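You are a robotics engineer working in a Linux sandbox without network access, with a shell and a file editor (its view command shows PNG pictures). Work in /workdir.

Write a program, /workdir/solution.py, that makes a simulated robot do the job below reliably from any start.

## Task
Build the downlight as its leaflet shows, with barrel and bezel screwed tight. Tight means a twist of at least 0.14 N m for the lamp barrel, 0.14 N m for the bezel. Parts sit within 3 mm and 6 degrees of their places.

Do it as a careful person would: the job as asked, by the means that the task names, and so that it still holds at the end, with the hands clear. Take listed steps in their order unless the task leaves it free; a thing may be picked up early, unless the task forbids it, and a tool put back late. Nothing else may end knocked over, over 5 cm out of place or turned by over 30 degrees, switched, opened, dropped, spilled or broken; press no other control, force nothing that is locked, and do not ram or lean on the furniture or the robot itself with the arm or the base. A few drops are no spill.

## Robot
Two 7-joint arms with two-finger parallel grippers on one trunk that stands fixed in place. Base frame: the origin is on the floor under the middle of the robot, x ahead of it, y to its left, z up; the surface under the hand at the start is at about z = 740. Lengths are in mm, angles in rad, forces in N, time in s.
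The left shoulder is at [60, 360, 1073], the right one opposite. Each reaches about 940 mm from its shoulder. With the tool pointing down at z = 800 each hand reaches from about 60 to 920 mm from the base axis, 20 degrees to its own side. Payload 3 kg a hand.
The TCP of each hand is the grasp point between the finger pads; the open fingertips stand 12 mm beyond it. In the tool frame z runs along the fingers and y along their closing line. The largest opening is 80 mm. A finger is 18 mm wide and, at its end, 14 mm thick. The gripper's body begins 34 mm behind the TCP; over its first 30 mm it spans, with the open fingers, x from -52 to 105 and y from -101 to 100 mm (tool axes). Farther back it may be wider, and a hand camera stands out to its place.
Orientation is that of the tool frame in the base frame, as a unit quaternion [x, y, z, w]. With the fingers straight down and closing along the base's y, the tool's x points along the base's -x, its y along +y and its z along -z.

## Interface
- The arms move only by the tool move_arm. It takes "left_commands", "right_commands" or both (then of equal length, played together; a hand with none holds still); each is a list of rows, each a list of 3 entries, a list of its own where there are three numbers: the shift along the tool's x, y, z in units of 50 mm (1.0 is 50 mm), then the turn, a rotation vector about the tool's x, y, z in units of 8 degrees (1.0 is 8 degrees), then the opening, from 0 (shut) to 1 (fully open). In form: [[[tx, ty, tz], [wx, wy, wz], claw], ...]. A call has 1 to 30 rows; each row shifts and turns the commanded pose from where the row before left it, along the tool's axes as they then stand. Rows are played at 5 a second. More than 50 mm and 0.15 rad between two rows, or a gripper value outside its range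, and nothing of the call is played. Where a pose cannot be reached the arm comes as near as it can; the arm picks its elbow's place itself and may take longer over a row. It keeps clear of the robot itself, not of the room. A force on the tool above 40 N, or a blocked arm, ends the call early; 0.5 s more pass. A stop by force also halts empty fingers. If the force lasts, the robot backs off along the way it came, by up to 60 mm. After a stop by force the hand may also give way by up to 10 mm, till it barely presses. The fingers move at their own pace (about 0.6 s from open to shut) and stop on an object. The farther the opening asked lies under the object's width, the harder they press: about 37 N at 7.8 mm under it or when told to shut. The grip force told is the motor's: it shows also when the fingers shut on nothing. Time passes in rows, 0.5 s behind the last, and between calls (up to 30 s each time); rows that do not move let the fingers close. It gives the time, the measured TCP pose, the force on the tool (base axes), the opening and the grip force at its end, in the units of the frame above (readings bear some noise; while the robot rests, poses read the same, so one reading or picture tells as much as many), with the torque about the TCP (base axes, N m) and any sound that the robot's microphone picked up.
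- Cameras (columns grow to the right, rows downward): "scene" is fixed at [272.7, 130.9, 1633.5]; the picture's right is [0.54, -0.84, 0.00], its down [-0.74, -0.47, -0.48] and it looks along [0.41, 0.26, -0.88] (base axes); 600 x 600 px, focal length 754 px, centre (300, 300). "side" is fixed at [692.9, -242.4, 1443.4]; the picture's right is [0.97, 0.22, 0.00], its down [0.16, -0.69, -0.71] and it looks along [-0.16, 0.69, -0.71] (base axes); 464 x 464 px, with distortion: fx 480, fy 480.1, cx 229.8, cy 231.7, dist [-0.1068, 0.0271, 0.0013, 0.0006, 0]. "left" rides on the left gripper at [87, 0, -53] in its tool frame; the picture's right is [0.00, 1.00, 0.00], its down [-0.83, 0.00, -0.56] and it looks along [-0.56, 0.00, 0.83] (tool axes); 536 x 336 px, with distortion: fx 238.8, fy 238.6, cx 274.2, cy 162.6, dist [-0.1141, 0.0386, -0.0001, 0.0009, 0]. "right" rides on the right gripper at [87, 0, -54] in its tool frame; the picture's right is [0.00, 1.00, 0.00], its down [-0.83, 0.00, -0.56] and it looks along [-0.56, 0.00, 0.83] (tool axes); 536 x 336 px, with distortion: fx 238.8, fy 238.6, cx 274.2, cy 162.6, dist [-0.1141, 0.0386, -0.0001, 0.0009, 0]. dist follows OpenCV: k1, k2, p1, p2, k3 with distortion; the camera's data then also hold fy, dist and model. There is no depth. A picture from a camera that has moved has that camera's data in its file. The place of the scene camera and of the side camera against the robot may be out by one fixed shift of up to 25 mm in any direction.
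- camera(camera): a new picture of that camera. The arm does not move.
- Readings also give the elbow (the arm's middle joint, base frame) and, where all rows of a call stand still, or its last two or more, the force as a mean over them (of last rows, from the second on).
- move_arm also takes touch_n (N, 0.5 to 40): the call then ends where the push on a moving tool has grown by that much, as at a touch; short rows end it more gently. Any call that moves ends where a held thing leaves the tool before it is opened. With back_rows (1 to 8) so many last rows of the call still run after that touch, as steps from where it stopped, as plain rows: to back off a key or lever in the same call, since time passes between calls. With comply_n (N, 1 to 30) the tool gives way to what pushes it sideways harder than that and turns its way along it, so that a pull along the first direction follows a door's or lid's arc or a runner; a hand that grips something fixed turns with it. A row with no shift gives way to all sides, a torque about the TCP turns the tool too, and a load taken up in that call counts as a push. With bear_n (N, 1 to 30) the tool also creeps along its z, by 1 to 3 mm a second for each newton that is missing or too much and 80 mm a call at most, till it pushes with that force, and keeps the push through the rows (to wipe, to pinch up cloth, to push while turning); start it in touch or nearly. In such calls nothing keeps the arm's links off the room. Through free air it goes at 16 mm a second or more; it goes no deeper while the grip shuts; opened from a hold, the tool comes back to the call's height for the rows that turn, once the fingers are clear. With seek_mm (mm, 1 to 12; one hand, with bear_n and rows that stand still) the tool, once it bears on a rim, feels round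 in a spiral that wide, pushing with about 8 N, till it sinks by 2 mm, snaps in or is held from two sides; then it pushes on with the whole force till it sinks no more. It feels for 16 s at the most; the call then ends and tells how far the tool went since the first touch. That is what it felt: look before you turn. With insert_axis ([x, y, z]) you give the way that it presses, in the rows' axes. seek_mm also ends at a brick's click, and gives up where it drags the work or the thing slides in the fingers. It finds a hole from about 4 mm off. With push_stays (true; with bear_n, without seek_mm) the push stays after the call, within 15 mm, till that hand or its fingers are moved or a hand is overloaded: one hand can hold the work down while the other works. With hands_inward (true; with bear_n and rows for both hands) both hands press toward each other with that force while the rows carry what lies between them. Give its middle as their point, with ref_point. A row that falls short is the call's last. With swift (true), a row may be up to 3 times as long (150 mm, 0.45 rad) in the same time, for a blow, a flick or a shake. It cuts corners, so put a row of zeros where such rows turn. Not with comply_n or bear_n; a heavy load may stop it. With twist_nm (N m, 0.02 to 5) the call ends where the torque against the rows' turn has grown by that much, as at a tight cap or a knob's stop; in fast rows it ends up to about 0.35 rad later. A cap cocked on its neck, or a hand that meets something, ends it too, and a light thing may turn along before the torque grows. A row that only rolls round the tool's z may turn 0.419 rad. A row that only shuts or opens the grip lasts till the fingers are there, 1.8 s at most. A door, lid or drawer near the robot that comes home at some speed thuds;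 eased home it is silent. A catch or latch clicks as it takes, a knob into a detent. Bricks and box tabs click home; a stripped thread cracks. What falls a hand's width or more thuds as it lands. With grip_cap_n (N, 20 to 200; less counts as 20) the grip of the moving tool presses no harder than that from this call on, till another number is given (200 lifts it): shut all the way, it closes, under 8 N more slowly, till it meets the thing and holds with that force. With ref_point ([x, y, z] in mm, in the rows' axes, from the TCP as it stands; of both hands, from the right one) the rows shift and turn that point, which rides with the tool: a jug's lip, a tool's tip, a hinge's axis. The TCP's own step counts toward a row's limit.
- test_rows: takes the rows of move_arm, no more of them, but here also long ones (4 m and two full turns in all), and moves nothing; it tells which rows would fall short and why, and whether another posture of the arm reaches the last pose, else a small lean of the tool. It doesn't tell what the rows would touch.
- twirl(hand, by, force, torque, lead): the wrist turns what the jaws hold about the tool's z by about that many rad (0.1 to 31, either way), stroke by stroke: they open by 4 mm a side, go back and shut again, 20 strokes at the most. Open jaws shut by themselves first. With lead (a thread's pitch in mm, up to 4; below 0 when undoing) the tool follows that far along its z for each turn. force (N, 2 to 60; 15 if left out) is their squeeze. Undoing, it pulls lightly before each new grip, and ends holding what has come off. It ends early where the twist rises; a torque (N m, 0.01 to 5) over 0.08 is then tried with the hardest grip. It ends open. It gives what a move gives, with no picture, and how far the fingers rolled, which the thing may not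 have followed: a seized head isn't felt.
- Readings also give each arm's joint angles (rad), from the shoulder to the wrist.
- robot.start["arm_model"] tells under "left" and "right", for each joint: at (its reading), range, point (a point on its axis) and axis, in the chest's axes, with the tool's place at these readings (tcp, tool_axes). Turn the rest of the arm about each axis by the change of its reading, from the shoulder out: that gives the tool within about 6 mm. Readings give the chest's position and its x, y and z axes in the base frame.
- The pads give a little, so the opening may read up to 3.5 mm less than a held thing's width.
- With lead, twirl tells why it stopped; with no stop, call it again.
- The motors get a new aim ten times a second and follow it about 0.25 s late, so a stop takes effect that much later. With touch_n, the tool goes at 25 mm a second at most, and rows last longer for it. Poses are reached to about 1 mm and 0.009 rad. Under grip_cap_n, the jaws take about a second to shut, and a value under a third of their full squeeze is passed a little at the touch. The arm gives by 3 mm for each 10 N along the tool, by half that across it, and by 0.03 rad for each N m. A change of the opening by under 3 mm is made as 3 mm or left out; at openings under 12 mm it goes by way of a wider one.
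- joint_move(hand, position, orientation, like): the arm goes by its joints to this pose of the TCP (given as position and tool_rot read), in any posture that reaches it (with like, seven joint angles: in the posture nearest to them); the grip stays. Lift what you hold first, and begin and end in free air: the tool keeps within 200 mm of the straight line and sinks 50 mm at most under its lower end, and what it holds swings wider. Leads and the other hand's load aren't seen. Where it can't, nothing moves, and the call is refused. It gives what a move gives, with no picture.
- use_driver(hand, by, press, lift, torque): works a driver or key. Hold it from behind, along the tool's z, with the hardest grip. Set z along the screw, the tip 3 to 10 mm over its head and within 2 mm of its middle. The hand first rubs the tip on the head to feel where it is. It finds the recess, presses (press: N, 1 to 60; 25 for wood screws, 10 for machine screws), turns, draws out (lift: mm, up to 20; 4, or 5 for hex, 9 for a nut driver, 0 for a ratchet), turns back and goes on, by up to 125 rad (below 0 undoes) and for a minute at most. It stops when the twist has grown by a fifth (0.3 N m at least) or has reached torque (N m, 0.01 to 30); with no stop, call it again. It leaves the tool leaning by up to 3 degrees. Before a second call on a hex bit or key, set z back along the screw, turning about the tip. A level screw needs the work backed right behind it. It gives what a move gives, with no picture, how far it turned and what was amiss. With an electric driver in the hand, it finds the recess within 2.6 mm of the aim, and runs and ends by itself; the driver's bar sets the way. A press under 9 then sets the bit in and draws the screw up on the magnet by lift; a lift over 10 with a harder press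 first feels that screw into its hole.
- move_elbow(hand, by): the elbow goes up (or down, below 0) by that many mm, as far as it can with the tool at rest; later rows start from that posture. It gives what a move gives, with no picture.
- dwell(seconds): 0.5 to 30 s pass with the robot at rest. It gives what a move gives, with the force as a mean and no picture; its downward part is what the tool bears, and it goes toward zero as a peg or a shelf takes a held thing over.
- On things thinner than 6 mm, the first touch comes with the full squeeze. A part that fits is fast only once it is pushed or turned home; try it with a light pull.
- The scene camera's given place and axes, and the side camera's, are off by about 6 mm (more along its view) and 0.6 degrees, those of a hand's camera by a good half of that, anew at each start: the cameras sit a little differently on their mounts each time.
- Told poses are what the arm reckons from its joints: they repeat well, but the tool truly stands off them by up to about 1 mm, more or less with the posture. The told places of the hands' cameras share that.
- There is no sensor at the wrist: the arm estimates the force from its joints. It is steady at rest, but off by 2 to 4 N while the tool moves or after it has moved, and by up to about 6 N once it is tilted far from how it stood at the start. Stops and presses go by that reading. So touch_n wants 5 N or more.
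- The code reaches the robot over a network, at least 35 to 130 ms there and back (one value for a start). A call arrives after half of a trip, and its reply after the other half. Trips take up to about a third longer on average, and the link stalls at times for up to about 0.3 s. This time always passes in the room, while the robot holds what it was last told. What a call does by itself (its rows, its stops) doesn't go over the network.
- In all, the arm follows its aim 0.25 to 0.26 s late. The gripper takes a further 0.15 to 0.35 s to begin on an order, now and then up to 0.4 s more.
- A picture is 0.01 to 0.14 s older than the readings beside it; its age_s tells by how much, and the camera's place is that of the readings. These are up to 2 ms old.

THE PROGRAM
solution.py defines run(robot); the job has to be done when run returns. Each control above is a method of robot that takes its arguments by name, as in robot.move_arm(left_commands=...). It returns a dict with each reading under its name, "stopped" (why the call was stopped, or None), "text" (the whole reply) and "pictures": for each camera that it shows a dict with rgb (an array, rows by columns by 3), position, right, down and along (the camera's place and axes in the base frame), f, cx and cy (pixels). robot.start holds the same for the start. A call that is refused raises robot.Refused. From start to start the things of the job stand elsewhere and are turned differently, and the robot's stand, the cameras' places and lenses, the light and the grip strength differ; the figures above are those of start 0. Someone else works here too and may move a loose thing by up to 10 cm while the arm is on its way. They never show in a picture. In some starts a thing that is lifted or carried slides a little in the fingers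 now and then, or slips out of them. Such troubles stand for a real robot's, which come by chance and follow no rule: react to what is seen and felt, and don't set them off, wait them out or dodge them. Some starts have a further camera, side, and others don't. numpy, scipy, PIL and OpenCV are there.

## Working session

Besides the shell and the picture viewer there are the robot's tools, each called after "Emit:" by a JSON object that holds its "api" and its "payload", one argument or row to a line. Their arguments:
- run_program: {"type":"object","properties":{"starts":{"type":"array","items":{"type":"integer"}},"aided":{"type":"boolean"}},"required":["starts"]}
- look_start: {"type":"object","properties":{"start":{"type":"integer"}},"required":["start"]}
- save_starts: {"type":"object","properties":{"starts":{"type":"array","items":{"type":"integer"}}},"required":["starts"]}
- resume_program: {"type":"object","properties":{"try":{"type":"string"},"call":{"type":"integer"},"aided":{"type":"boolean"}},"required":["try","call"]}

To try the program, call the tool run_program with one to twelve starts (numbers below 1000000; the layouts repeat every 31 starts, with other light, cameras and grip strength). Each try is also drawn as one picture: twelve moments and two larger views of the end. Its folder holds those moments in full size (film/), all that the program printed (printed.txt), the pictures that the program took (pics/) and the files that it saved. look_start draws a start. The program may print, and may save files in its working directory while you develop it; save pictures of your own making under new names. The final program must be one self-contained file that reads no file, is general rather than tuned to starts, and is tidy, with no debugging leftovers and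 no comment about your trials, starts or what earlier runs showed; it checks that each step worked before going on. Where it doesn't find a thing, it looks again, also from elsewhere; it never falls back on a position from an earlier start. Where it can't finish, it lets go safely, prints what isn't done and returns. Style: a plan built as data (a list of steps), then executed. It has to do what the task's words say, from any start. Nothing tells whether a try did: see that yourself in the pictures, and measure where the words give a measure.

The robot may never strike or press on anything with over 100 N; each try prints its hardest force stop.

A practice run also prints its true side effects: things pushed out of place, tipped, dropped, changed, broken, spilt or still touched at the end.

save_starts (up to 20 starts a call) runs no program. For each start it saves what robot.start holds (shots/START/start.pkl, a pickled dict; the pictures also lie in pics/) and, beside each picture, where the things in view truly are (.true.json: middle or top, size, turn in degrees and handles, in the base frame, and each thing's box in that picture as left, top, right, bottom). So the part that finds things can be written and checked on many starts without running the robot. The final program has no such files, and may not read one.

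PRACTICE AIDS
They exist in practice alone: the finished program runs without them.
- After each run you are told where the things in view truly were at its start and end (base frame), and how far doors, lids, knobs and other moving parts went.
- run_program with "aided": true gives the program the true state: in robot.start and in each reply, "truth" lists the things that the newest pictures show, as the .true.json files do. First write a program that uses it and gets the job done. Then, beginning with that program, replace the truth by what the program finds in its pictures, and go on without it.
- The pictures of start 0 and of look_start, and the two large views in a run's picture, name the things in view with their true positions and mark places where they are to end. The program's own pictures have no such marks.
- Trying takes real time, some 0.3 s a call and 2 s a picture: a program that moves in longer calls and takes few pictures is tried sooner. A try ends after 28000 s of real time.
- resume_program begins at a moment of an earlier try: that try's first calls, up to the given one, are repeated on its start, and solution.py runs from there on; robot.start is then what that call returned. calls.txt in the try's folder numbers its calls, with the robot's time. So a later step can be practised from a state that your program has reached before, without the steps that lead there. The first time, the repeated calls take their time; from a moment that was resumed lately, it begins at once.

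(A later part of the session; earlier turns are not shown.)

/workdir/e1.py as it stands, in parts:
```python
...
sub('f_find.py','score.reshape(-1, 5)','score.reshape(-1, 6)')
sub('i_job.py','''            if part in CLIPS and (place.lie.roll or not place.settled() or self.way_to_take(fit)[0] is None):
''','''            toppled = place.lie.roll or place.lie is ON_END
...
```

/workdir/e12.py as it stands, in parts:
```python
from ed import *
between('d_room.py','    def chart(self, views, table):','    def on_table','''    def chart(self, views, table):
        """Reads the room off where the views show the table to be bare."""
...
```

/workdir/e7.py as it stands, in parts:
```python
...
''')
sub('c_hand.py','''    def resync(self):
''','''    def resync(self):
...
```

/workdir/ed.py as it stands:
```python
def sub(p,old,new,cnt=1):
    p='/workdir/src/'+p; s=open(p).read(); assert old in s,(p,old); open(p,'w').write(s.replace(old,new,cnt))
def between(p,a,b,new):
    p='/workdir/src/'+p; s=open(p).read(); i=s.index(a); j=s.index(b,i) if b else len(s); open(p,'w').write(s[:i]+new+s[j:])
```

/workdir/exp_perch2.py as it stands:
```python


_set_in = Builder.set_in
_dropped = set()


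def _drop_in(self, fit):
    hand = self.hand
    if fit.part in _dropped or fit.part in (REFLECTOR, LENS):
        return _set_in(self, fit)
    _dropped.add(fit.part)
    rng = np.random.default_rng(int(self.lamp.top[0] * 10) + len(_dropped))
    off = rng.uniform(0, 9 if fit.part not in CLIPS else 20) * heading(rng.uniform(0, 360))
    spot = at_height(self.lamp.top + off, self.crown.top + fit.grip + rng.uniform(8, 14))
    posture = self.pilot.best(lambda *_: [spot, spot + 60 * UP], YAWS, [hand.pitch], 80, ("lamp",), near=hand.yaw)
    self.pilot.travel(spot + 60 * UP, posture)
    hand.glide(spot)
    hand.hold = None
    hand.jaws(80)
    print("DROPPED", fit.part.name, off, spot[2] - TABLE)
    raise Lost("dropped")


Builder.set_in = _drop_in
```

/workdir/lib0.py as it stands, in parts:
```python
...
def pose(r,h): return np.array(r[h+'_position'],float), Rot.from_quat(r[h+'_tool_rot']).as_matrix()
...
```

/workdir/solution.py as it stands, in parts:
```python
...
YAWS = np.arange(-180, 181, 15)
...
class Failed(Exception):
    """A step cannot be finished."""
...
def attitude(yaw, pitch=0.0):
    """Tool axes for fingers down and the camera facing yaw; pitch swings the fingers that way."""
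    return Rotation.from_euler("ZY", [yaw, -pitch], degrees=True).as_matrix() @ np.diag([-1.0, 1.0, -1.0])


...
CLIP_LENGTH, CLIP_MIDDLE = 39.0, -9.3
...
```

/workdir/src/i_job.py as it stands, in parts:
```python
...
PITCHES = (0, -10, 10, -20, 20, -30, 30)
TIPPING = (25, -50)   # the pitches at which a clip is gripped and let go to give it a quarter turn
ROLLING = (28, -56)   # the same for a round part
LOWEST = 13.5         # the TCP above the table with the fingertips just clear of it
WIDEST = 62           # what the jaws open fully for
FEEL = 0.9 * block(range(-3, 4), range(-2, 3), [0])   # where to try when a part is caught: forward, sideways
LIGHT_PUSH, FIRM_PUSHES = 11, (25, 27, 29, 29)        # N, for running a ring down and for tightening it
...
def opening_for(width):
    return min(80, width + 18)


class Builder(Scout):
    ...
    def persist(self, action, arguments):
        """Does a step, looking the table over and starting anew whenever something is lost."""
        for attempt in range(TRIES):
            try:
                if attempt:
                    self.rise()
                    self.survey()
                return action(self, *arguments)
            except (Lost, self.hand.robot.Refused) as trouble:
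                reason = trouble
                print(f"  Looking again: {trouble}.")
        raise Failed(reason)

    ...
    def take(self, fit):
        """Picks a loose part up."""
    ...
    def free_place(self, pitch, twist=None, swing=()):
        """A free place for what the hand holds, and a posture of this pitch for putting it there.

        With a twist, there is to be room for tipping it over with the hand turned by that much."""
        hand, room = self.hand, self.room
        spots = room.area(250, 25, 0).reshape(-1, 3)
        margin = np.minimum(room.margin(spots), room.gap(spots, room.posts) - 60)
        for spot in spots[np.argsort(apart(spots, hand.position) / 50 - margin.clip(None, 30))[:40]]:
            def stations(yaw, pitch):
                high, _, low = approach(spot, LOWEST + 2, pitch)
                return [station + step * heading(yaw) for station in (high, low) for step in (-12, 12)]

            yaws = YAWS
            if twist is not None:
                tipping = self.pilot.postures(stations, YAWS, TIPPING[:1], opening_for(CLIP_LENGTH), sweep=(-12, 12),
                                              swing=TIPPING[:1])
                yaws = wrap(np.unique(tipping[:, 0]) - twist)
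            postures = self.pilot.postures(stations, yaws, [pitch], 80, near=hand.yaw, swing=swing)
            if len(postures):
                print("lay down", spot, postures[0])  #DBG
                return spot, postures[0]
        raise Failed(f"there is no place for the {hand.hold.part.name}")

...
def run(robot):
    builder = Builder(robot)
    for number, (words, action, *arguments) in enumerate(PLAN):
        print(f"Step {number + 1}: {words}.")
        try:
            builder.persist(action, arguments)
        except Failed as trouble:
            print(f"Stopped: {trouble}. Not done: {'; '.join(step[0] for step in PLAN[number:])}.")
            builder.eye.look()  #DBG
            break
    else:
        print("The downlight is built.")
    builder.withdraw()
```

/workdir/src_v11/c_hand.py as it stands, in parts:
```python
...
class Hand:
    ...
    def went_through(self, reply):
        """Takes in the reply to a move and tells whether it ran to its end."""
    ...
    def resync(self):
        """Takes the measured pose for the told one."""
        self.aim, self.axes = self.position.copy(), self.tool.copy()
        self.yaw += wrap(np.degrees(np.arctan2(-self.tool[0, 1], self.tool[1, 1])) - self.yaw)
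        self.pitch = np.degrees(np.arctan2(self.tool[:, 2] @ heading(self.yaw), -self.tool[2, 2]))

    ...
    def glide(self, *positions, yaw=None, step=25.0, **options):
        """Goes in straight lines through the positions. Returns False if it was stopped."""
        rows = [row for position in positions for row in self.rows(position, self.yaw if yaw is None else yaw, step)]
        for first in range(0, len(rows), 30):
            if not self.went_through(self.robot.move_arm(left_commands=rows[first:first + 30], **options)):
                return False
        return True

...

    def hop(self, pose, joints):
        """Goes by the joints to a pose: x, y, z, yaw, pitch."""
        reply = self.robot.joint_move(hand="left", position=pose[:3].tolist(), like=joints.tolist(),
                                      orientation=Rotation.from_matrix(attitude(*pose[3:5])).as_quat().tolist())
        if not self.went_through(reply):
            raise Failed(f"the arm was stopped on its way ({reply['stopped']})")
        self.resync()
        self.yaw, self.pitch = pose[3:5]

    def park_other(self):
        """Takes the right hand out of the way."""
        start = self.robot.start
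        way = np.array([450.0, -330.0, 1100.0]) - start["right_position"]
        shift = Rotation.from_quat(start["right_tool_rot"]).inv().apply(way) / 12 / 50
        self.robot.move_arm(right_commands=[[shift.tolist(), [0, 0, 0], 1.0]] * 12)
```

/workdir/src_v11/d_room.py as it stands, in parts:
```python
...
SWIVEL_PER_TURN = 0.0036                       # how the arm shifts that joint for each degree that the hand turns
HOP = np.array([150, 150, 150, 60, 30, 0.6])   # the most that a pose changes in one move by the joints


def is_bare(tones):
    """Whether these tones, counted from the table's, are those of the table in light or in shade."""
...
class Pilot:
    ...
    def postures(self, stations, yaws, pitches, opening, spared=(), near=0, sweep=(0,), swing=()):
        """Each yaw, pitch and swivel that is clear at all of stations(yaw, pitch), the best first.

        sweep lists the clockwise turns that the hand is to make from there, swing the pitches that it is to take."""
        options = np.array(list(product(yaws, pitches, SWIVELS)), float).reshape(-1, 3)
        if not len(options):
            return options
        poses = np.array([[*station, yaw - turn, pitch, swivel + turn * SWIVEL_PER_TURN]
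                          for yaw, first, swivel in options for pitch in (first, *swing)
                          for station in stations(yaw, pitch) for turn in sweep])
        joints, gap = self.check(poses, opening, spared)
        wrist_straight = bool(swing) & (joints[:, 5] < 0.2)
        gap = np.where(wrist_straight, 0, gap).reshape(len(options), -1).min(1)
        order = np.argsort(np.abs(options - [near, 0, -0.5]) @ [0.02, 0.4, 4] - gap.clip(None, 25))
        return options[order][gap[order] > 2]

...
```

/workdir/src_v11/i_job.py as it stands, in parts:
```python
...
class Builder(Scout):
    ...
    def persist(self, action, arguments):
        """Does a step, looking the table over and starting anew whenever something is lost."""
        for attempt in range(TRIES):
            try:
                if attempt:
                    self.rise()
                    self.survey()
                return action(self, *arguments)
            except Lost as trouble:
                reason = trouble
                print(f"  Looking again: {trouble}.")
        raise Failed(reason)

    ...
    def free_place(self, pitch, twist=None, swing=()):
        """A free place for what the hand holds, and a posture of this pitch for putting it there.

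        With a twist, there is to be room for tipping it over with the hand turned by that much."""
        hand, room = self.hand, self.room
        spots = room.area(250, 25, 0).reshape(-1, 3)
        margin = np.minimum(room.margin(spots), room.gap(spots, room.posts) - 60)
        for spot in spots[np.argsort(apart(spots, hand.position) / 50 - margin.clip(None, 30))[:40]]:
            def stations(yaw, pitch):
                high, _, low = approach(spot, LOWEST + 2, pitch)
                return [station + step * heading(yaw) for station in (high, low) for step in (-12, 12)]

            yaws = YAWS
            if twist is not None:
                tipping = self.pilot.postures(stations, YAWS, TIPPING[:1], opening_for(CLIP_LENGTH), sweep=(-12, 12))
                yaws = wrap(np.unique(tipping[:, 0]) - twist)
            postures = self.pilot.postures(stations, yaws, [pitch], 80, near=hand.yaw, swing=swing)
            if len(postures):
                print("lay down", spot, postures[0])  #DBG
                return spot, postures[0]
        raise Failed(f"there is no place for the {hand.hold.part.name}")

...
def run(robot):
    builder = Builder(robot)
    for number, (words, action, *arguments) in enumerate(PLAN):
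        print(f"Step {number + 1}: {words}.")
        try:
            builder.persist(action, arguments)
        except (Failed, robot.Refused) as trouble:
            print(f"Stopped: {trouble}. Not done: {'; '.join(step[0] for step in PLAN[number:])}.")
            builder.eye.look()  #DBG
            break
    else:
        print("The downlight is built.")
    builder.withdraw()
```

```bash
cd /workdir && cat > e2.py <<'E'
from ed import *
sub('i_job.py','''                tipping = self.pilot.postures(stations, YAWS, TIPPING[:1], opening_for(CLIP_LENGTH), sweep=(-12, 12),
                                              swing=TIPPING[:1])
''','''                tipping = self.pilot.postures(stations, YAWS, TIPPING[:1], opening_for(CLIP_LENGTH), sweep=(-12, 12))
''')
sub('i_job.py','''            except (Lost, self.hand.robot.Refused) as trouble:
                reason = trouble''','''            except Lost as trouble:
                reason = trouble''')
sub('i_job.py','except Failed as trouble:','except (Failed, robot.Refused) as trouble:')
sub('i_job.py','''TIPPING = (25, -50)   # the pitches at which a clip is gripped and let go to give it a quarter turn
ROLLING = (28, -56)   # the same for a round part
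LOWEST = 13.5         # the TCP above the table with the fingertips just clear of it
WIDEST = 62           # what the jaws open fully for
''','''LOWEST = 13.5   # the TCP above the table with the fingertips just clear of it
WIDEST = 62     # what the jaws open fully for
''')
sub('d_room.py','''HOP = np.array([150, 150, 150, 60, 30, 0.6])   # the most that a pose changes in one move by the joints
''','''HOP = np.array([150, 150, 150, 60, 30, 0.6])   # the most that a pose changes in one move by the joints
TIPPING = (25, -50)                            # the pitches at which a clip is gripped and let go for a quarter turn
ROLLING = (28, -56)                            # the same for a round part
''')
sub('d_room.py','wrist_straight = bool(swing) & (joints[:, 5] < 0.2)','wrist_straight = np.isin(poses[:, 4], TIPPING + ROLLING) & (joints[:, 5] < 0.2)')
sub('d_room.py','''        sweep lists the clockwise turns that the hand is to make from there, swing the pitches that it is to take."""''','''        sweep lists the clockwise turns that the hand is to make from there, swing the pitches that it is to take.
        For turning a part over, the wrist has to stay well bent."""''')
between('c_hand.py','    def hop(self','    def park_other','''    def hop(self, pose, joints):
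        """Goes to a pose (x, y, z, yaw, pitch) by the joints, or in a straight line if that is refused."""
        orientation = Rotation.from_matrix(attitude(*pose[3:5])).as_quat()
        try:
            arrived = self.went_through(self.robot.joint_move(hand="left", position=pose[:3].tolist(),
                                                              orientation=orientation.tolist(), like=joints.tolist()))
        except self.robot.Refused:
            self.pitch = pose[4]
            arrived = self.glide(pose[:3], yaw=pose[3])
        if not arrived:
            raise Failed("the arm was stopped on its way")
        self.resync()
        self.yaw, self.pitch = pose[3:5]

''')
E
cat ed.py; python3 e2.py && ./build.sh && awk 'length>120' solution.py; python3 lint.py | grep -v shadows; sed -n '/def hop/,/def park_other/p' solution.py; ./build.sh exp_perch2.py dbg.py
```

```text
def sub(p,old,new,cnt=1):
    p='/workdir/src/'+p; s=open(p).read(); assert old in s,(p,old); open(p,'w').write(s.replace(old,new,cnt))
def between(p,a,b,new):
    p='/workdir/src/'+p; s=open(p).read(); i=s.index(a); j=s.index(b,i) if b else len(s); open(p,'w').write(s[:i]+new+s[j:])
1796 solution.py
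once: ['numpy', 'run']
    def hop(self, pose, joints):
        """Goes to a pose (x, y, z, yaw, pitch) by the joints, or in a straight line if that is refused."""
        orientation = Rotation.from_matrix(attitude(*pose[3:5])).as_quat()
        try:
            arrived = self.went_through(self.robot.joint_move(hand="left", position=pose[:3].tolist(),
                                                              orientation=orientation.tolist(), like=joints.tolist()))
        except self.robot.Refused:
            self.pitch = pose[4]
            arrived = self.glide(pose[:3], yaw=pose[3])
        if not arrived:
            raise Failed("the arm was stopped on its way")
        self.resync()
        self.yaw, self.pitch = pose[3:5]

    def park_other(self):
1885 solution.py
```

Emit:
{"api": "run_program", "payload": {
  "starts": [14,21,3,9,27,11],
  "aided": true
}}

```text
start 14: the program ran to its end; ended at 1995 s after 1797 calls; force stops 1, the hardest at 40 N; side effects: none; picture: runs/083_start14/film.png
truly, at the start (base frame, mm): heat sink middle [519.0, 344.0, 763.0], turned 24.0 degrees; led module middle [412.0, 342.0, 744.0], turned -138.0 degrees; spring clip middle [633.0, 328.0, 754.0], turned -104.0 degrees; spring clip middle [652.0, 402.0, 754.0], turned 76.0 degrees; reflector middle [538.0, 247.0, 750.0], turned 126.0 degrees; frosted lens middle [628.0, 252.0, 746.0], turned -111.0 degrees; lamp barrel middle [456.0, 455.0, 757.0], turned 115.0 degrees; bezel middle [657.0, 66.0, 750.0], turned 107.0 degrees; blue plug middle [388.0, -22.0, 746.0], turned 90.0 degrees; red plug middle [440.0, -22.0, 746.0], turned 90.0 degrees; green plug middle [492.0, -22.0, 746.0], turned 90.0 degrees; yellow plug middle [544.0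, -22.0, 746.0], turned 90.0 degrees
truly, at the end (base frame, mm): heat sink middle [517.0, 354.0, 763.0], turned -122.0 degrees; led module middle [517.0, 354.0, 784.0], turned 57.0 degrees; spring clip middle [541.0, 393.0, 762.0], turned 58.0 degrees; spring clip middle [492.0, 314.0, 762.0], turned -122.0 degrees; reflector middle [517.0, 354.0, 800.0], turned 147.0 degrees; frosted lens middle [518.0, 355.0, 813.0], turned -112.0 degrees; lamp barrel middle [517.0, 354.0, 789.0], turned 67.0 degrees; bezel middle [545.0, 398.0, 768.0], turned 176.0 degrees; clip holder middle [642.0, 365.0, 748.0], turned -104.0 degrees; downlight leaflet middle [837.0, 254.0, 873.0], turned -97.0 degrees; green plug middle [492.0, -22.0, 746.0], turned 90.0 degrees; yellow plug middle [544.0, -22.0, 746.0], turned 90.0 degrees; red plug middle [440.0, -22.0, 746.0], turned 90.0 degrees; brown mailer left inner wall middle [493.0, -577.0, 741.0], turned to 0.0 degrees (shut 90.0, open 0.0); socket lid middle [672.0, -555.0, 794.0], turned to -0.0 degrees (shut 0.0, open 115.0); blue plug middle [388.0, -22.0, 746.0], turned 90.0 degrees
truly, parts that move: socket lid turns from 0 (shut) to 115 (open) degrees: -0 at the start, -0 to -0 on the way, -0 at the end; brown mailer left inner wall turns from 90 (shut) to 0 (open) degrees: 0 at the start, 0 to 0 on the way, 0 at the end
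Stopped: the bezel is not between the fingers. Not done: set the bezel on; screw the bezel tight.

start 21: the program ran to its end; ended at 387 s after 292 calls; force stops 0; side effects: dl clip1 is still touched; picture: runs/083_start21/film.png
truly, at the start (base frame, mm): heat sink middle [486.0, 315.0, 763.0], turned 39.0 degrees; led module middle [475.0, 463.0, 744.0], turned 163.0 degrees; spring clip middle [693.0, 216.0, 754.0], turned -83.0 degrees; spring clip middle [683.0, 292.0, 754.0], turned 97.0 degrees; reflector middle [568.0, 277.0, 750.0], turned 172.0 degrees; frosted lens middle [583.0, 105.0, 746.0], turned -56.0 degrees; lamp barrel middle [596.0, 386.0, 757.0], turned 48.0 degrees; bezel middle [677.0, 81.0, 750.0], turned 105.0 degrees; red plug middle [490.0, -22.0, 746.0], turned 90.0 degrees; blue plug middle [438.0, -22.0, 746.0], turned 90.0 degrees; green plug middle [542.0, -22.0, 746.0], turned 90.0 degrees; yellow plug middle [594.0, -22.0, 746.0], turned 90.0 degrees; clip holder middle [688.0, 254.0, 748.0], turned -83.0 degrees
truly, at the end (base frame, mm): heat sink middle [486.0, 315.0, 763.0], turned 39.0 degrees; led module middle [475.0, 463.0, 744.0], turned 163.0 degrees; spring clip middle [522.0, 344.0, 762.0], turned 39.0 degrees; spring clip middle [421.0, 306.0, 933.0], turned 83.0 degrees; reflector middle [568.0, 277.0, 750.0], turned 172.0 degrees; frosted lens middle [583.0, 105.0, 746.0], turned -56.0 degrees; lamp barrel middle [596.0, 386.0, 757.0], turned 48.0 degrees; bezel middle [677.0, 81.0, 750.0], turned 105.0 degrees; clip holder middle [688.0, 254.0, 748.0], turned -83.0 degrees; blue plug middle [438.0, -22.0, 746.0], turned 90.0 degrees; red plug middle [490.0, -22.0, 746.0],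 turned 90.0 degrees; green plug middle [542.0, -22.0, 746.0], turned 90.0 degrees; yellow plug middle [594.0, -22.0, 746.0], turned 90.0 degrees; brown mailer left inner wall middle [543.0, -577.0, 741.0], turned to 0.0 degrees (shut 90.0, open 0.0)
truly, parts that move: brown mailer left inner wall turns from 90 (shut) to 0 (open) degrees: 0 at the start, 0 to 0 on the way, 0 at the end
Stopped: there is no clear way for the arm. Not done: put the second clip in; set the LED module on its pins; set the barrel on; screw the barrel tight; put the reflector in; lay the lens on; set the bezel on; screw the bezel tight.

start 3: the program ran to its end; ended at 1624 s after 1360 calls; force stops 0; side effects: none; picture: runs/083_start3/film.png
truly, at the start (base frame, mm): heat sink middle [501.0, 361.0, 763.0], turned 11.0 degrees; led module middle [420.0, 363.0, 744.0], turned 168.0 degrees; spring clip middle [597.0, 288.0, 754.0], turned -87.0 degrees; spring clip middle [593.0, 365.0, 754.0], turned 93.0 degrees; reflector middle [450.0, 197.0, 750.0], turned -122.0 degrees; frosted lens middle [470.0, 515.0, 746.0], turned 8.0 degrees; lamp barrel middle [602.0, 479.0, 757.0], turned 57.0 degrees; bezel middle [698.0, 318.0, 750.0], turned -75.0 degrees; green plug middle [542.0, 28.0, 746.0], turned 90.0 degrees; red plug middle [490.0, 28.0, 746.0], turned 90.0 degrees; yellow plug middle [594.0, 28.0, 746.0], turned 90.0 degrees; blue plug middle [438.0, 28.0, 746.0], turned 90.0 degrees; clip holder middle [595.0, 326.0, 748.0], turned -87.0 degrees
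truly, at the end (base frame, mm): heat sink middle [510.0, 333.0, 763.0], turned -31.0 degrees; led module middle [510.0, 334.0, 784.0], turned 149.0 degrees; spring clip middle [550.0, 309.0, 762.0], turned -31.0 degrees; spring clip middle [470.0, 357.0, 762.0], turned 149.0 degrees; reflector middle [510.0, 333.0, 800.0], turned -108.0 degrees; frosted lens middle [510.0, 333.0, 813.0], turned 42.0 degrees; lamp barrel middle [510.0, 333.0, 789.0], turned -59.0 degrees; bezel middle [504.0, 396.0, 750.0], turned 65.0 degrees; clip holder middle [596.0, 327.0, 748.0], turned -88.0 degrees; brown mailer left inner wall middle [543.0, -527.0, 741.0], turned to 0.0 degrees (shut 90.0, open 0.0); red plug middle [490.0, 28.0, 746.0], turned 90.0 degrees; brown mailer left wall top middle [543.0, -564.0, 741.0], turned to 0.0 degrees (shut 90.0, open 0.0); green plug middle [542.0, 28.0, 746.0], turned 90.0 degrees; downlight leaflet middle [926.0, 334.0, 873.0], turned -74.0 degrees; blue plug middle [438.0, 28.0, 746.0], turned 90.0 degrees; socket lid middle [722.0, -505.0, 794.0], turned to -0.0 degrees (shut 0.0, open 115.0)
truly, parts that move: brown mailer left inner wall turns from 90 (shut) to 0 (open) degrees: 0 at the start, 0 to 0 on the way, 0 at the end; brown mailer left wall top turns from 90 (shut) to 0 (open) degrees: 0 at the start, 0 to 0 on the way, 0 at the end; socket lid turns from 0 (shut) to 115 (open) degrees: -0 at the start, -0 to -0 on the way, -0 at the end
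Stopped: the bezel is not where it was. Not done: set the bezel on; screw the bezel tight.

start 9: the program ran to its end; ended at 371 s after 273 calls; force stops 0; side effects: none; picture: runs/083_start9/film.png
truly, at the start (base frame, mm): heat sink middle [634.0, 298.0, 763.0], turned 104.0 degrees; led module middle [503.0, 196.0, 744.0], turned 178.0 degrees; spring clip middle [768.0, 363.0, 754.0], turned -77.0 degrees; spring clip middle [750.0, 438.0, 754.0], turned 103.0 degrees; reflector middle [418.0, 437.0, 750.0], turned -67.0 degrees; frosted lens middle [580.0, 220.0, 746.0], turned -115.0 degrees; lamp barrel middle [578.0, 472.0, 757.0], turned 138.0 degrees; bezel middle [532.0, 111.0, 750.0], turned -170.0 degrees; blue plug middle [438.0, 28.0, 746.0], turned 90.0 degrees; red plug middle [490.0, 28.0, 746.0], turned 90.0 degrees; green plug middle [542.0, 28.0, 746.0], turned 90.0 degrees; yellow plug middle [594.0, 28.0, 746.0], turned 90.0 degrees
truly, at the end (base frame, mm): heat sink middle [651.0, 231.0, 763.0], turned 104.0 degrees; led module middle [503.0, 196.0, 744.0], turned 178.0 degrees; spring clip middle [768.0, 363.0, 754.0], turned -77.0 degrees; spring clip middle [583.0, 208.0, 750.0], turned 171.0 degrees; reflector middle [418.0, 437.0, 750.0], turned -67.0 degrees; frosted lens middle [580.0, 220.0, 746.0], turned -114.0 degrees; lamp barrel middle [578.0, 472.0, 757.0], turned 138.0 degrees; bezel middle [532.0, 111.0, 750.0], turned -170.0 degrees; yellow plug middle [594.0, 28.0, 746.0], turned 90.0 degrees; green plug middle [542.0, 28.0, 746.0], turned 90.0 degrees; red plug middle [490.0, 28.0, 746.0], turned 90.0 degrees; blue plug middle [438.0, 28.0, 746.0], turned 90.0 degrees; clip holder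 middle [759.0, 401.0, 748.0], turned -77.0 degrees; downlight leaflet middle [912.0, 286.0, 873.0], turned -89.0 degrees; brown mailer left inner wall middle [543.0, -527.0, 741.0], turned to 0.0 degrees (shut 90.0, open 0.0); brown mailer left wall top middle [543.0, -564.0, 741.0], turned to 0.0 degrees (shut 90.0, open 0.0)
truly, parts that move: brown mailer left inner wall turns from 90 (shut) to 0 (open) degrees: 0 at the start, 0 to 0 on the way, 0 at the end; brown mailer left wall top turns from 90 (shut) to 0 (open) degrees: 0 at the start, 0 to 0 on the way, 0 at the end; socket lid turns from 0 (shut) to 115 (open) degrees: -0 at the start, -0 to -0 on the way, -0 at the end
Stopped: the first clip is out of reach. Not done: put the first clip in; put the second clip in; set the LED module on its pins; set the barrel on; screw the barrel tight; put the reflector in; lay the lens on; set the bezel on; screw the bezel tight.

start 27: the program ran to its end; ended at 1866 s after 1571 calls; force stops 0; side effects: none; picture: runs/083_start27/film.png
truly, at the start (base frame, mm): heat sink middle [552.0, 110.0, 763.0], turned -23.0 degrees; led module middle [708.0, 275.0, 744.0], turned -147.0 degrees; spring clip middle [644.0, 402.0, 754.0], turned -111.0 degrees; spring clip middle [672.0, 474.0, 754.0], turned 69.0 degrees; reflector middle [711.0, 125.0, 750.0], turned 31.0 degrees; frosted lens middle [518.0, 459.0, 746.0], turned -24.0 degrees; lamp barrel middle [631.0, 292.0, 757.0], turned 12.0 degrees; bezel middle [505.0, 205.0, 750.0], turned -57.0 degrees; yellow plug middle [594.0, -22.0, 746.0], turned 90.0 degrees; green plug middle [542.0, -22.0, 746.0], turned 90.0 degrees; red plug middle [490.0, -22.0, 746.0], turned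 90.0 degrees; blue plug middle [438.0, -22.0, 746.0], turned 90.0 degrees; clip holder middle [658.0, 438.0, 748.0], turned -111.0 degrees; wiring chart middle [957.0, -215.0, 933.0], turned -90.0 degrees
truly, at the end (base frame, mm): heat sink middle [587.0, 140.0, 763.0], turned 123.0 degrees; led module middle [588.0, 140.0, 784.0], turned -58.0 degrees; spring clip middle [613.0, 101.0, 762.0], turned -57.0 degrees; spring clip middle [562.0, 179.0, 762.0], turned 123.0 degrees; reflector middle [588.0, 140.0, 800.0], turned -88.0 degrees; frosted lens middle [588.0, 139.0, 813.0], turned -146.0 degrees; lamp barrel middle [587.0, 140.0, 789.0], turned -127.0 degrees; bezel middle [587.0, 140.0, 811.0], turned -161.0 degrees; yellow plug middle [594.0, -22.0, 746.0], turned 90.0 degrees; green plug middle [542.0, -22.0, 746.0], turned 90.0 degrees; red plug middle [490.0, -22.0, 746.0], turned 90.0 degrees; blue plug middle [438.0, -22.0, 746.0], turned 90.0 degrees; downlight leaflet middle [904.0, 252.0, 873.0], turned -84.0 degrees; clip holder middle [658.0, 438.0, 748.0], turned -111.0 degrees; brown mailer left inner wall middle [543.0, -577.0, 741.0], turned to 0.0 degrees (shut 90.0, open 0.0)
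truly, parts that move: brown mailer left inner wall turns from 90 (shut) to 0 (open) degrees: 0 at the start, 0 to 0 on the way, 0 at the end

start 11: the program ran to its end; ended at 425 s after 310 calls; force stops 1, the hardest at 40 N; side effects: none; picture: runs/083_start11/film.png
truly, at the start (base frame, mm): heat sink middle [533.0, 62.0, 763.0], turned -13.0 degrees; led module middle [451.0, 468.0, 744.0], turned 159.0 degrees; spring clip middle [578.0, 409.0, 754.0], turned -116.0 degrees; spring clip middle [612.0, 478.0, 754.0], turned 64.0 degrees; reflector middle [398.0, 229.0, 750.0], turned -160.0 degrees; frosted lens middle [416.0, 311.0, 746.0], turned 179.0 degrees; lamp barrel middle [488.0, 291.0, 757.0], turned -27.0 degrees; bezel middle [585.0, 215.0, 750.0], turned 112.0 degrees; yellow plug middle [544.0, -22.0, 746.0], turned 90.0 degrees; green plug middle [492.0, -22.0, 746.0], turned 90.0 degrees; red plug middle [440.0, -22.0, 746.0], turned 90.0 degrees; downlight leaflet middle [817.0, 286.0, 873.0], turned -93.0 degrees; blue plug middle [388.0, -22.0, 746.0], turned 90.0 degrees; wiring chart middle [907.0, -215.0, 933.0], turned -90.0 degrees; clip holder middle [595.0, 444.0, 748.0], turned -116.0 degrees
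truly, at the end (base frame, mm): heat sink middle [482.0, 371.0, 763.0], turned 178.0 degrees; led module middle [451.0, 468.0, 744.0], turned 159.0 degrees; spring clip middle [578.0, 409.0, 754.0], turned -116.0 degrees; spring clip middle [490.0, 380.0, 778.0], turned -141.0 degrees; reflector middle [398.0, 229.0, 750.0], turned -160.0 degrees; frosted lens middle [416.0, 311.0, 746.0], turned 179.0 degrees; lamp barrel middle [488.0, 291.0, 757.0], turned -27.0 degrees; bezel middle [585.0, 215.0, 750.0], turned 112.0 degrees; clip holder middle [595.0, 444.0, 748.0], turned -116.0 degrees; downlight leaflet middle [817.0, 286.0, 873.0], turned -93.0 degrees; brown mailer left inner wall middle [493.0, -577.0, 741.0], turned to 0.0 degrees (shut 90.0, open 0.0); socket lid middle [672.0, -555.0, 794.0], turned to -0.0 degrees (shut 0.0, open 115.0)
truly, parts that move: brown mailer left inner wall turns from 90 (shut) to 0 (open) degrees: 0 at the start, 0 to 0 on the way, 0 at the end; socket lid turns from 0 (shut) to 115 (open) degrees: -0 at the start, -0 to -0 on the way, -0 at the end
Stopped: the first clip is not where it was. Not done: put the first clip in; put the second clip in; set the LED module on its pins; set the barrel on; screw the barrel tight; put the reflector in; lay the lens on; set the bezel on; screw the bezel tight.
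```

```bash
cd /workdir && python3 perch.py 083_start14 083_start21 083_start3 083_start9 083_start27 083_start11; for s in 21 9 11; do echo "== $s"; grep -n "seize\|lay down\|Looking\|Stopped\|examined\|NO WAY\|STOP\|DROPPED\|grip \|Taking\|Sliding\|slide lamp" runs/083_start$s/out.txt | cut -c1-260| tail -22; done
```

```text
#### 083_start14

first <79,76,9 t180 @66> ex180 s1 <-76,-138,9 t180 @118> ex180 s0 <-84,-140,7 t90 @156> ex90 s0 <-81,-135,4 t16 @188> ex0 <8,3,105 t16 @211>
second <83,-124,7 t90 @258> ex90 s0 <-83,-140,4 t16 @303> ex0 <-10,-6,99 t11 @331> { move_arm stopped in row 1 (left hand): the force on the tool chan } [ the second clip does not go on as it is held. ] <-89,-144,4 t16 @543> ex0 <-8,-5,105 t17 @579>
LED <-2,-1,51 t0 @698> OFF s0 { move_arm stopped in row 1 (left hand): the force on the tool pass } <-82,-138,4 t0 @783> ex0 <-1,0,107 t0 @806> <-1,0,75 t0 @808> <-1,0,44 t0 @820>
barrel <56,-52,24 t90 @849> ex90 s2 <-62,-153,24 t90 @899> ex90 s0 <-80,-160,17 t180 @965> ex180 s0 <-81,-159,17 t0 @1057> ex0 { move_arm stopped in row 4 (left hand): the held thing left the to } [ the barrel slips out of the fingers. ] <-84,-67,17 t180 @1081> ex180 s0 <-81,-159,17 t0 @1187> ex0 <-2,-1,72 t1 @1211> <0,0,54 t0 @1221>
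bezel <28,44,28 t137 @1541> OFF s0 [ the bezel is not between the fingers. ] OFF s0 [ the bezel is not between the fingers. ] OFF s0 [ the bezel is not between the fingers. ] OFF s0 [ the bezel is not between the fingers. ] OFF s0 [ the bezel is not between the fingers. ] OFF s0 [ the bezel is not between the fingers. ] OFF s0 [ the bezel is not between the fingers. ]
#### 083_start21

first <-5,64,9 t180 @68> ex180 s1 <5,-132,9 t180 @117> ex180 s0 <10,-139,7 t90 @153> ex90 s0 <4,-140,4 t16 @184> ex0 <-7,-6,106 t17 @208>
second <-65,-9,7 t90 @255> ex90 s2 [ there is no clear way for the arm. ] [ there is no clear way for the arm. ] [ there is no clear way for the arm. ] [ there is no clear way for the arm. ] [ there is no clear way for the arm. ] [ there is no clear way for the arm. ] [ there is no clear way for the arm. ]
#### 083_start3

first <42,6,7 t90 @92> ex-90 s3 { move_arm stopped in row 1 (left hand): the held thing left the to } [ the first clip slips out of the fingers. ] <173,-136,7 t90 @128> ex-90 s1 { move_arm stopped in row 4 (left hand): the held thing left the to } [ the first clip slips out of the fingers. ] <183,-172,9 t180 @162> ex180 s0 <175,-130,7 t90 @218> ex90 s0 <177,-127,4 t16 @254> ex0 <0,-10,105 t16 @278>
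second <33,-4,7 t90 @324> ex90 s0 <175,-128,4 t16 @376> ex0 <0,7,102 t10 @401>
LED <-68,-8,4 t180 @479> ex180 s0 { joint_move stopped (left hand): the held thing left the tool; the } [ the LED module slips out of the fingers. ] <199,-135,4 t180 @570> ex180 s0 <196,-137,4 t0 @673> ex0 <0,-1,106 t0 @697> <-1,0,74 t0 @699> <0,-1,44 t0 @711>
barrel <0,0,54 t0 @737> { move_arm stopped in row 5 (left hand): the held thing left the to } [ the bezel slips out of the fingers. ] ex0
bezel <6,8,78 t32 @1105> OFF s0 [ the bezel slips out of the fingers. ] OFF s0 [ the bezel is not between the fingers. ] <-6,63,10 t180 @1256> exNone [ the bezel is not where it was. ] exNone [ the bezel is not where it was. ] exNone [ the bezel is not where it was. ] exNone [ the bezel is not where it was. ]
#### 083_start9
 [ the heat sink is not where it was. ]
first <-68,-23,10 t5 @95> ex0 [ the first clip is out of reach. ] ex0 [ the first clip is out of reach. ] ex0 [ the first clip is out of reach. ] ex0 [ the first clip is out of reach. ] ex0 [ the first clip is out of reach. ] ex0 [ the first clip is out of reach. ] ex0 [ the first clip is out of reach. ]
#### 083_start27

first <71,-55,9 t180 @95> ex180 s0 <-86,180,7 t90 @149> ex90 s0 <-90,176,4 t16 @184> ex0 { move_arm stopped in row 5 (left hand): the held thing left the to } [ the first clip slips out of the fingers. ] <-35,209,9 t180 @207> ex180 s1 <-80,182,9 t180 @256> ex180 s0 <-88,178,7 t90 @294> ex90 s0 { move_arm stopped in row 5 (left hand): the held thing left the to } [ the first clip slips out of the fingers. ] <-63,96,4 t16 @315> ex0 s3 <-89,174,4 t16 @363> ex0 <-9,-6,103 t13 @387>
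second <-10,82,7 t90 @440> ex90 s1 <-80,167,7 t90 @490> ex90 s0 <-82,185,4 t16 @523> ex0 <7,5,105 t16 @546>
LED <-4,2,50 t21 @592> OFF s0 <-87,170,4 t0 @632> ex0 { move_arm stopped in row 4 (left hand): the held thing left the to } [ the LED module slips out of the fingers. ] ex0 <-1,1,104 t1 @693> <-1,1,73 t1 @695> <0,0,44 t0 @707> { move_arm stopped in row 4 (left hand): the held thing left the to } [ the barrel slips out of the fingers. ] ex90 s0 { move_arm stopped in row 5 (left hand): the held thing left the to } [ the barrel slips out of the fingers. ] ex180 s0 ex0
barrel <-7,-6,57 t22 @895> OFF s0 <13,128,17 t0 @979> ex0 <-1,-1,83 t0 @1002> <0,0,54 t0 @1012> { move_arm stopped in row 5 (left hand): the held thing left the to } [ the lens slips out of the fingers. ] ex0
bezel <0,0,75 t0 @1359>
#### 083_start11

first <-15,-1,38 t0 @94> ex0 s2 <9,9,38 t0 @143> exNone [ the first clip is not where it was. ] exNone [ the first clip is not where it was. ] ex0 s1 { move_arm stopped in row 2 (left hand): the force on the tool pass } [ something is in the way to the first clip. ] exNone [ the first clip is not where it was. ] ex0 s1 { move_arm stopped in row 2 (left hand): the force on the tool chan } [ something is in the way to the first clip. ] exNone [ the first clip is not where it was. ] exNone [ the first clip is not where it was. ]
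== 21
276:  Looking again: dropped.
318:examined second clip Place(top=array([427.38, 313.98, 751.37]), yaw=84, lie=Lie(height=10.5, tilt=0, roll=90))
319:seize second clip 2 [-6.  10.  -0.5] 39.0 13.5
320:   grip [ 0.39 -0.03  0.42] 38.7
321:lay down [472.72 179.   740.  ] [120.   10.   -1.3]
323:   NO WAY [426.6  304.2  875.2   -6.    10.    -1.64] [472.72 179.   838.5  120.    10.    -1.3 ] (array([[ 2.06,  0.64, -1.64,  2.81,  1.29,  0.6 , -0.82],
325:  Looking again: there is no clear way for the arm.
327:   NO WAY [426.8  304.7  890.2   -6.    10.    -1.72] [685.95 325.11 955.2  -60.   -25.    -0.5 ] (array([[ 2.12,  0.67, -1.72,  2.81,  1.24,  0.65, -0.79],
329:  Looking again: there is no clear way for the arm.
331:   NO WAY [426.9  304.5  890.2   -6.    10.    -1.72] [685.95 325.11 955.2  -60.   -25.    -0.5 ] (array([[ 2.12,  0.67, -1.72,  2.81,  1.24,  0.65, -0.79],
333:  Looking again: there is no clear way for the arm.
335:   NO WAY [426.9  304.5  890.2   -6.    10.    -1.72] [685.95 325.11 955.2  -60.   -25.    -0.5 ] (array([[ 2.12,  0.67, -1.72,  2.81,  1.24,  0.65, -0.79],
337:  Looking again: there is no clear way for the arm.
339:   NO WAY [426.9  304.5  890.2   -6.    10.    -1.72] [685.95 325.11 955.2  -60.   -25.    -0.5 ] (array([[ 2.12,  0.67, -1.72,  2.81,  1.24,  0.65, -0.79],
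341:  Looking again: there is no clear way for the arm.
343:   NO WAY [426.9  304.5  890.2   -6.    10.    -1.72] [685.95 325.11 955.2  -60.   -25.    -0.5 ] (array([[ 2.12,  0.67, -1.72,  2.81,  1.24,  0.65, -0.79],
345:  Looking again: there is no clear way for the arm.
347:   NO WAY [426.9  304.5  890.2   -6.    10.    -1.72] [685.95 325.11 955.2  -60.   -25.    -0.5 ] (array([[ 2.12,  0.67, -1.72,  2.81,  1.24,  0.65, -0.79],
349:  Looking again: there is no clear way for the arm.
350:Stopped: there is no clear way for the arm. Not done: put the second clip in; set the LED module on its pins; set the barrel on; screw the barrel tight; put the reflector in; lay the lens on; set the bezel on; screw the bezel tight.
352:lay down [472.72 179.   740.  ] [30.  10.  -0.5]
354:   NO WAY [426.9  304.5  890.2   -6.    10.    -1.72] [472.72 179.   838.5   30.    10.    -0.5 ] (array([[ 2.12,  0.67, -1.72,  2.81,  1.24,  0.65, -0.79],
== 9
68:  Looking again: the heat sink is not where it was.
172:   grip [ 0.14 -0.64  0.6 ] 14.0
173:DROPPED first clip [-9.91 -0.14  0.  ] 69.98335131976
174:  Looking again: dropped.
212:examined first clip Place(top=array([574.86, 208.93, 756.41]), yaw=171, lie=Lie(height=20, tilt=0, roll=0))
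213:  Looking again: the first clip is out of reach.
251:examined first clip Place(top=array([574.57, 208.79, 756.61]), yaw=171, lie=Lie(height=20, tilt=0, roll=0))
252:  Looking again: the first clip is out of reach.
290:examined first clip Place(top=array([574.74, 208.84, 756.46]), yaw=171, lie=Lie(height=20, tilt=0, roll=0))
291:  Looking again: the first clip is out of reach.
329:examined first clip Place(top=array([574.78, 208.86, 756.34]), yaw=171, lie=Lie(height=20, tilt=0, roll=0))
330:  Looking again: the first clip is out of reach.
368:examined first clip Place(top=array([574.75, 208.81, 756.39]), yaw=171, lie=Lie(height=20, tilt=0, roll=0))
369:  Looking again: the first clip is out of reach.
407:examined first clip Place(top=array([574.6 , 208.8 , 756.79]), yaw=171, lie=Lie(height=20, tilt=0, roll=0))
408:  Looking again: the first clip is out of reach.
446:examined first clip Place(top=array([574.7 , 208.89, 756.38]), yaw=171, lie=Lie(height=20, tilt=0, roll=0))
447:  Looking again: the first clip is out of reach.
448:Stopped: the first clip is out of reach. Not done: put the first clip in; put the second clip in; set the LED module on its pins; set the barrel on; screw the barrel tight; put the reflector in; lay the lens on; set the bezel on; screw the bezel tight.
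== 11
192:seize first clip 2 [84.   0.  -0.5] 39.0 53.87215613677779
193:   grip [-0.03 -0.16  0.63] 41.0
194:lay down [489. 379. 740.] [-45.    0.   -0.5]
210:examined first clip None
211:  Looking again: the first clip is not where it was.
250:examined first clip None
251:  Looking again: the first clip is not where it was.
291:examined first clip Place(top=array([483.17, 373.84, 785.71]), yaw=-141, lie=Lie(height=20, tilt=0, roll=0))
292:seize first clip 1 [39.   0.  -0.5] 14.2 47.70611410635581
293:      STOP move_arm stopped in row 2 (left hand): the force on the tool passed its limit at 40 N (the readings are from after the stop); the commanded pose is now the measured one time_s: 275.5 left_position: [483.8, 373.4, 792.6] left_tool_rot: [-0.336, 0
294:  Looking again: something is in the way to the first clip.
334:examined first clip None
335:  Looking again: the first clip is not where it was.
375:examined first clip Place(top=array([483.24, 373.91, 785.32]), yaw=-141, lie=Lie(height=20, tilt=0, roll=0))
376:seize first clip 1 [-141.     0.    -0.5] 14.2 47.32274351774197
377:      STOP move_arm stopped in row 2 (left hand): the force on the tool changed by as much as was asked; the commanded pose now lies on the row's line, as far along as the tool got time_s: 356.1 left_position: [483.4, 373.8, 792.5] left_tool_rot: [0.943, 0
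378:  Looking again: something is in the way to the first clip.
417:examined first clip None
418:  Looking again: the first clip is not where it was.
458:examined first clip None
459:  Looking again: the first clip is not where it was.
460:Stopped: the first clip is not where it was. Not done: put the first clip in; put the second clip in; set the LED module on its pins; set the barrel on; screw the barrel tight; put the reflector in; lay the lens on; set the bezel on; screw the bezel tight.
```

```bash
cd /workdir && sed -n 322,325p runs/083_start21/out.txt | cut -c1-600; echo; grep -v "sight " runs/083_start11/out.txt | sed -n '/DROPPED/,/exam.*None/p' | cut -c1-250; echo; grep -v "  pic " runs/083_start3/out.txt | tail -32 | cut -c1-250
```

```text
   travel gap -100.0 -0.9 [472.72 179.   838.5  120.    10.    -1.3 ]
   NO WAY [426.6  304.2  875.2   -6.    10.    -1.64] [472.72 179.   838.5  120.    10.    -1.3 ] (array([[ 2.06,  0.64, -1.64,  2.81,  1.29,  0.6 , -0.82],
       [ 1.82,  0.9 , -1.3 ,  2.38,  1.01,  0.97,  1.86]]), array([79.45, 99.28])) [-150.69  -46.75    5.44   45.56   74.59   93.97   93.97   93.97   93.96   93.96   93.95   93.95   93.94   93.94 -100.   -100.   -100.     99.28]
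  Looking again: there is no clear way for the arm.

DROPPED first clip [3.23 2.88 0.  ] 74.11375819659384
  Looking again: dropped.
     pic 19 call 94 ('sink', 499, 165, 763, -59, 0) ('clip', 484, 164, 778, -7, 0)
     pic 20 call 98 ('sink', 499, 165, 763, -59, 0) ('clip', 484, 164, 778, -7, 0)
     pic 21 call 101 ('sink', 499, 165, 763, -59, 0) ('clip', 484, 164, 778, -7, 0)
     pic 22 call 105 ('sink', 499, 165, 763, -59, 0) ('clip', 484, 164, 778, -7, 0)
   search lens 0.99 [418.  307.5 740. ]
   search bezel 0.89 [584.5 216.  740. ]
   search reflector 0.87 [394.  226.5 740. ]
   search LED module 0.84 [452.5 469.5 740. ]
   search barrel 0.84 [488.5 288.  740. ]
   search heat sink 0.0 [413.5 510.  740. ]
   paddle at [574.82 401.02 759.67] 2
   paddle at [492.34 161.44 782.59] 2
   paddle at [479.59 165.21 755.  ] 1
   paddle at [502.18 164.87 755.  ] 1
survey {'lens': (array([416.14, 310.81, 752.  ]), 0.0), 'bezel': (array([585.36, 213.52, 761.  ]), 0.0), 'reflector': (array([397.95, 228.6 , 760.  ]), 0.0), 'LED module': (array([451.27, 466.91, 747.5 ]), 0.0), 'barrel': (array([488.07, 289.74, 774.
     pic 23 call 108 ('sink', 499, 165, 763, -59, 0) ('clip', 484, 164, 778, -7, 0)
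     pic 24 call 111 ('sink', 499, 165, 763, -59, 0) ('clip', 484, 164, 778, -7, 0)
     pic 25 call 114 ('sink', 499, 165, 763, -59, 0) ('clip', 484, 164, 778, -7, 0)
   lies [492.08 162.79 784.87] [2.44 1.78 1.5  1.11 1.22 1.49] (-6, Lie(height=20, tilt=0, roll=0))
examined first clip Place(top=array([492.08, 162.79, 784.87]), yaw=-6, lie=Lie(height=20, tilt=0, roll=0))
seize first clip 2 [84.   0.  -0.5] 39.0 53.87215613677779
   grip [-0.03 -0.16  0.63] 41.0
lay down [489. 379. 740.] [-45.    0.   -0.5]
       -2.2 [0.1  0.2  2.03] [-0.6 -0.3  1.2]
       -1.0 [ 0.3  -0.3   0.43] [-0.6 -0.3  1.3]
       0.2 [ 0.2   0.   -0.87] [-0.6  0.1  1.3]
       1.4 [ 0.1   0.1  -2.27] [-1.1  0.   1.3]
       2.6 [ 0.2   0.1  -2.57] [-1.  -0.1  1.5]
       3.8 [ 0.3   0.3  -4.27] [-1.3  0.1  1.3]
       5.0 [ 0.1  -0.5  -5.97] [-1.1  0.4  1.1]
       6.2 [-0.1  -0.5  -6.57] [-0.7  0.1  1.1]
       7.4 [ 0.3  -0.4  -8.07] [-0.7  0.   1.3]
       8.6 [ 0.4  -0.4  -8.27] [-0.5  0.   1.5]
       9.8 [ 0.1  -0.4  -9.27] [-1.4 -0.9  4. ]
       11.0 [ 0.2  -0.4  -9.37] [-1.3 -0.5  7.1]
     pic 26 call 143 ('sink', 481, 371, 763, 178, 0) ('clip', 490, 380, 778, -141, 0)
     pic 27 call 146 ('sink', 481, 371, 763, 178, 0) ('clip', 490, 380, 778, -141, 0)
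     pic 28 call 149 ('sink', 481, 371, 763, 178, 0) ('clip', 490, 380, 778, -141, 0)
examined first clip None

     sight bezel 0.65 (0.61, array([509.  , 395.79, 761.  ]))
     sight bezel 0.24 (0.67, array([505.66, 393.75, 761.  ]))
     sight bezel -0.0 None
     sight bezel 0.46 (1.0, array([504.38, 397.3 , 761.  ]))
   paddle at [557.15 304.42 767.62] 4
   paddle at [461.38 361.59 766.72] 2
survey {'bezel': (array([504.16, 396.43, 761.  ]), 0)} Place(top=array([509.26, 333.  , 819.  ]), yaw=-30.836369580970008, lie=Lie(height=20, tilt=0, roll=0))
     sight bezel 0.79 (0.45, array([504.55, 400.95, 761.  ]))
     sight bezel 0.29 (0.28, array([502.58, 396.33, 761.  ]))
     sight bezel 0.42 (0.34, array([503.09, 395.3 , 761.  ]))
   upright? 1 3 [0.39 4.51 0.  ] []
   fits [(-21339, -84, 90), (-21317, -83, 90), (-20977, 8, 180), (-20977, 38, 180), (-20977, 68, 180), (-20977, 98, 180), (-20977, 128, 180), (-20977, 158, 180), (-20110, 146, 90), (-20105, 147, 90), (-20092, -32, 90), (-20026, -47, 90)]
examined bezel None
  Looking again: the bezel is not where it was.
   paddle at [557.29 304.47 767.57] 4
   paddle at [462.25 362.1  768.43] 2
   search bezel 0.54 [508.43 394.5  740.  ]
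     sight bezel 0.66 (0.53, array([508.74, 395.64, 761.  ]))
     sight bezel 0.26 (0.62, array([505.54, 392.68, 761.  ]))
     sight bezel -0.0 None
     sight bezel 0.48 (1.0, array([504.57, 397.24, 761.  ]))
   paddle at [557.29 304.47 767.57] 4
   paddle at [462.25 362.1  768.43] 2
survey {'bezel': (array([504.63, 395.93, 761.  ]), 0)} Place(top=array([509.77, 333.28, 819.  ]), yaw=-31.230062373295354, lie=Lie(height=20, tilt=0, roll=0))
     sight bezel 0.8 (0.39, array([504.66, 401.  , 761.  ]))
     sight bezel 0.29 (0.32, array([498.74, 392.5 , 761.  ]))
     sight bezel 0.43 (0.31, array([503.32, 395.44, 761.  ]))
   upright? 0 3 [0. 0. 0.] []
   fits [(-21066, 97, 90), (-21061, -83, 90), (-21056, 16, 180), (-21056, 46, 180), (-21056, 76, 180), (-21056, 106, 180), (-21056, 136, 180), (-21056, 166, 180), (-20065, -30, 90), (-19303, 43, 90), (-19108, 36, 90), (-19044, -148, 90)]
examined bezel None
  Looking again: the bezel is not where it was.
Stopped: the bezel is not where it was. Not done: set the bezel on; screw the bezel tight.
```

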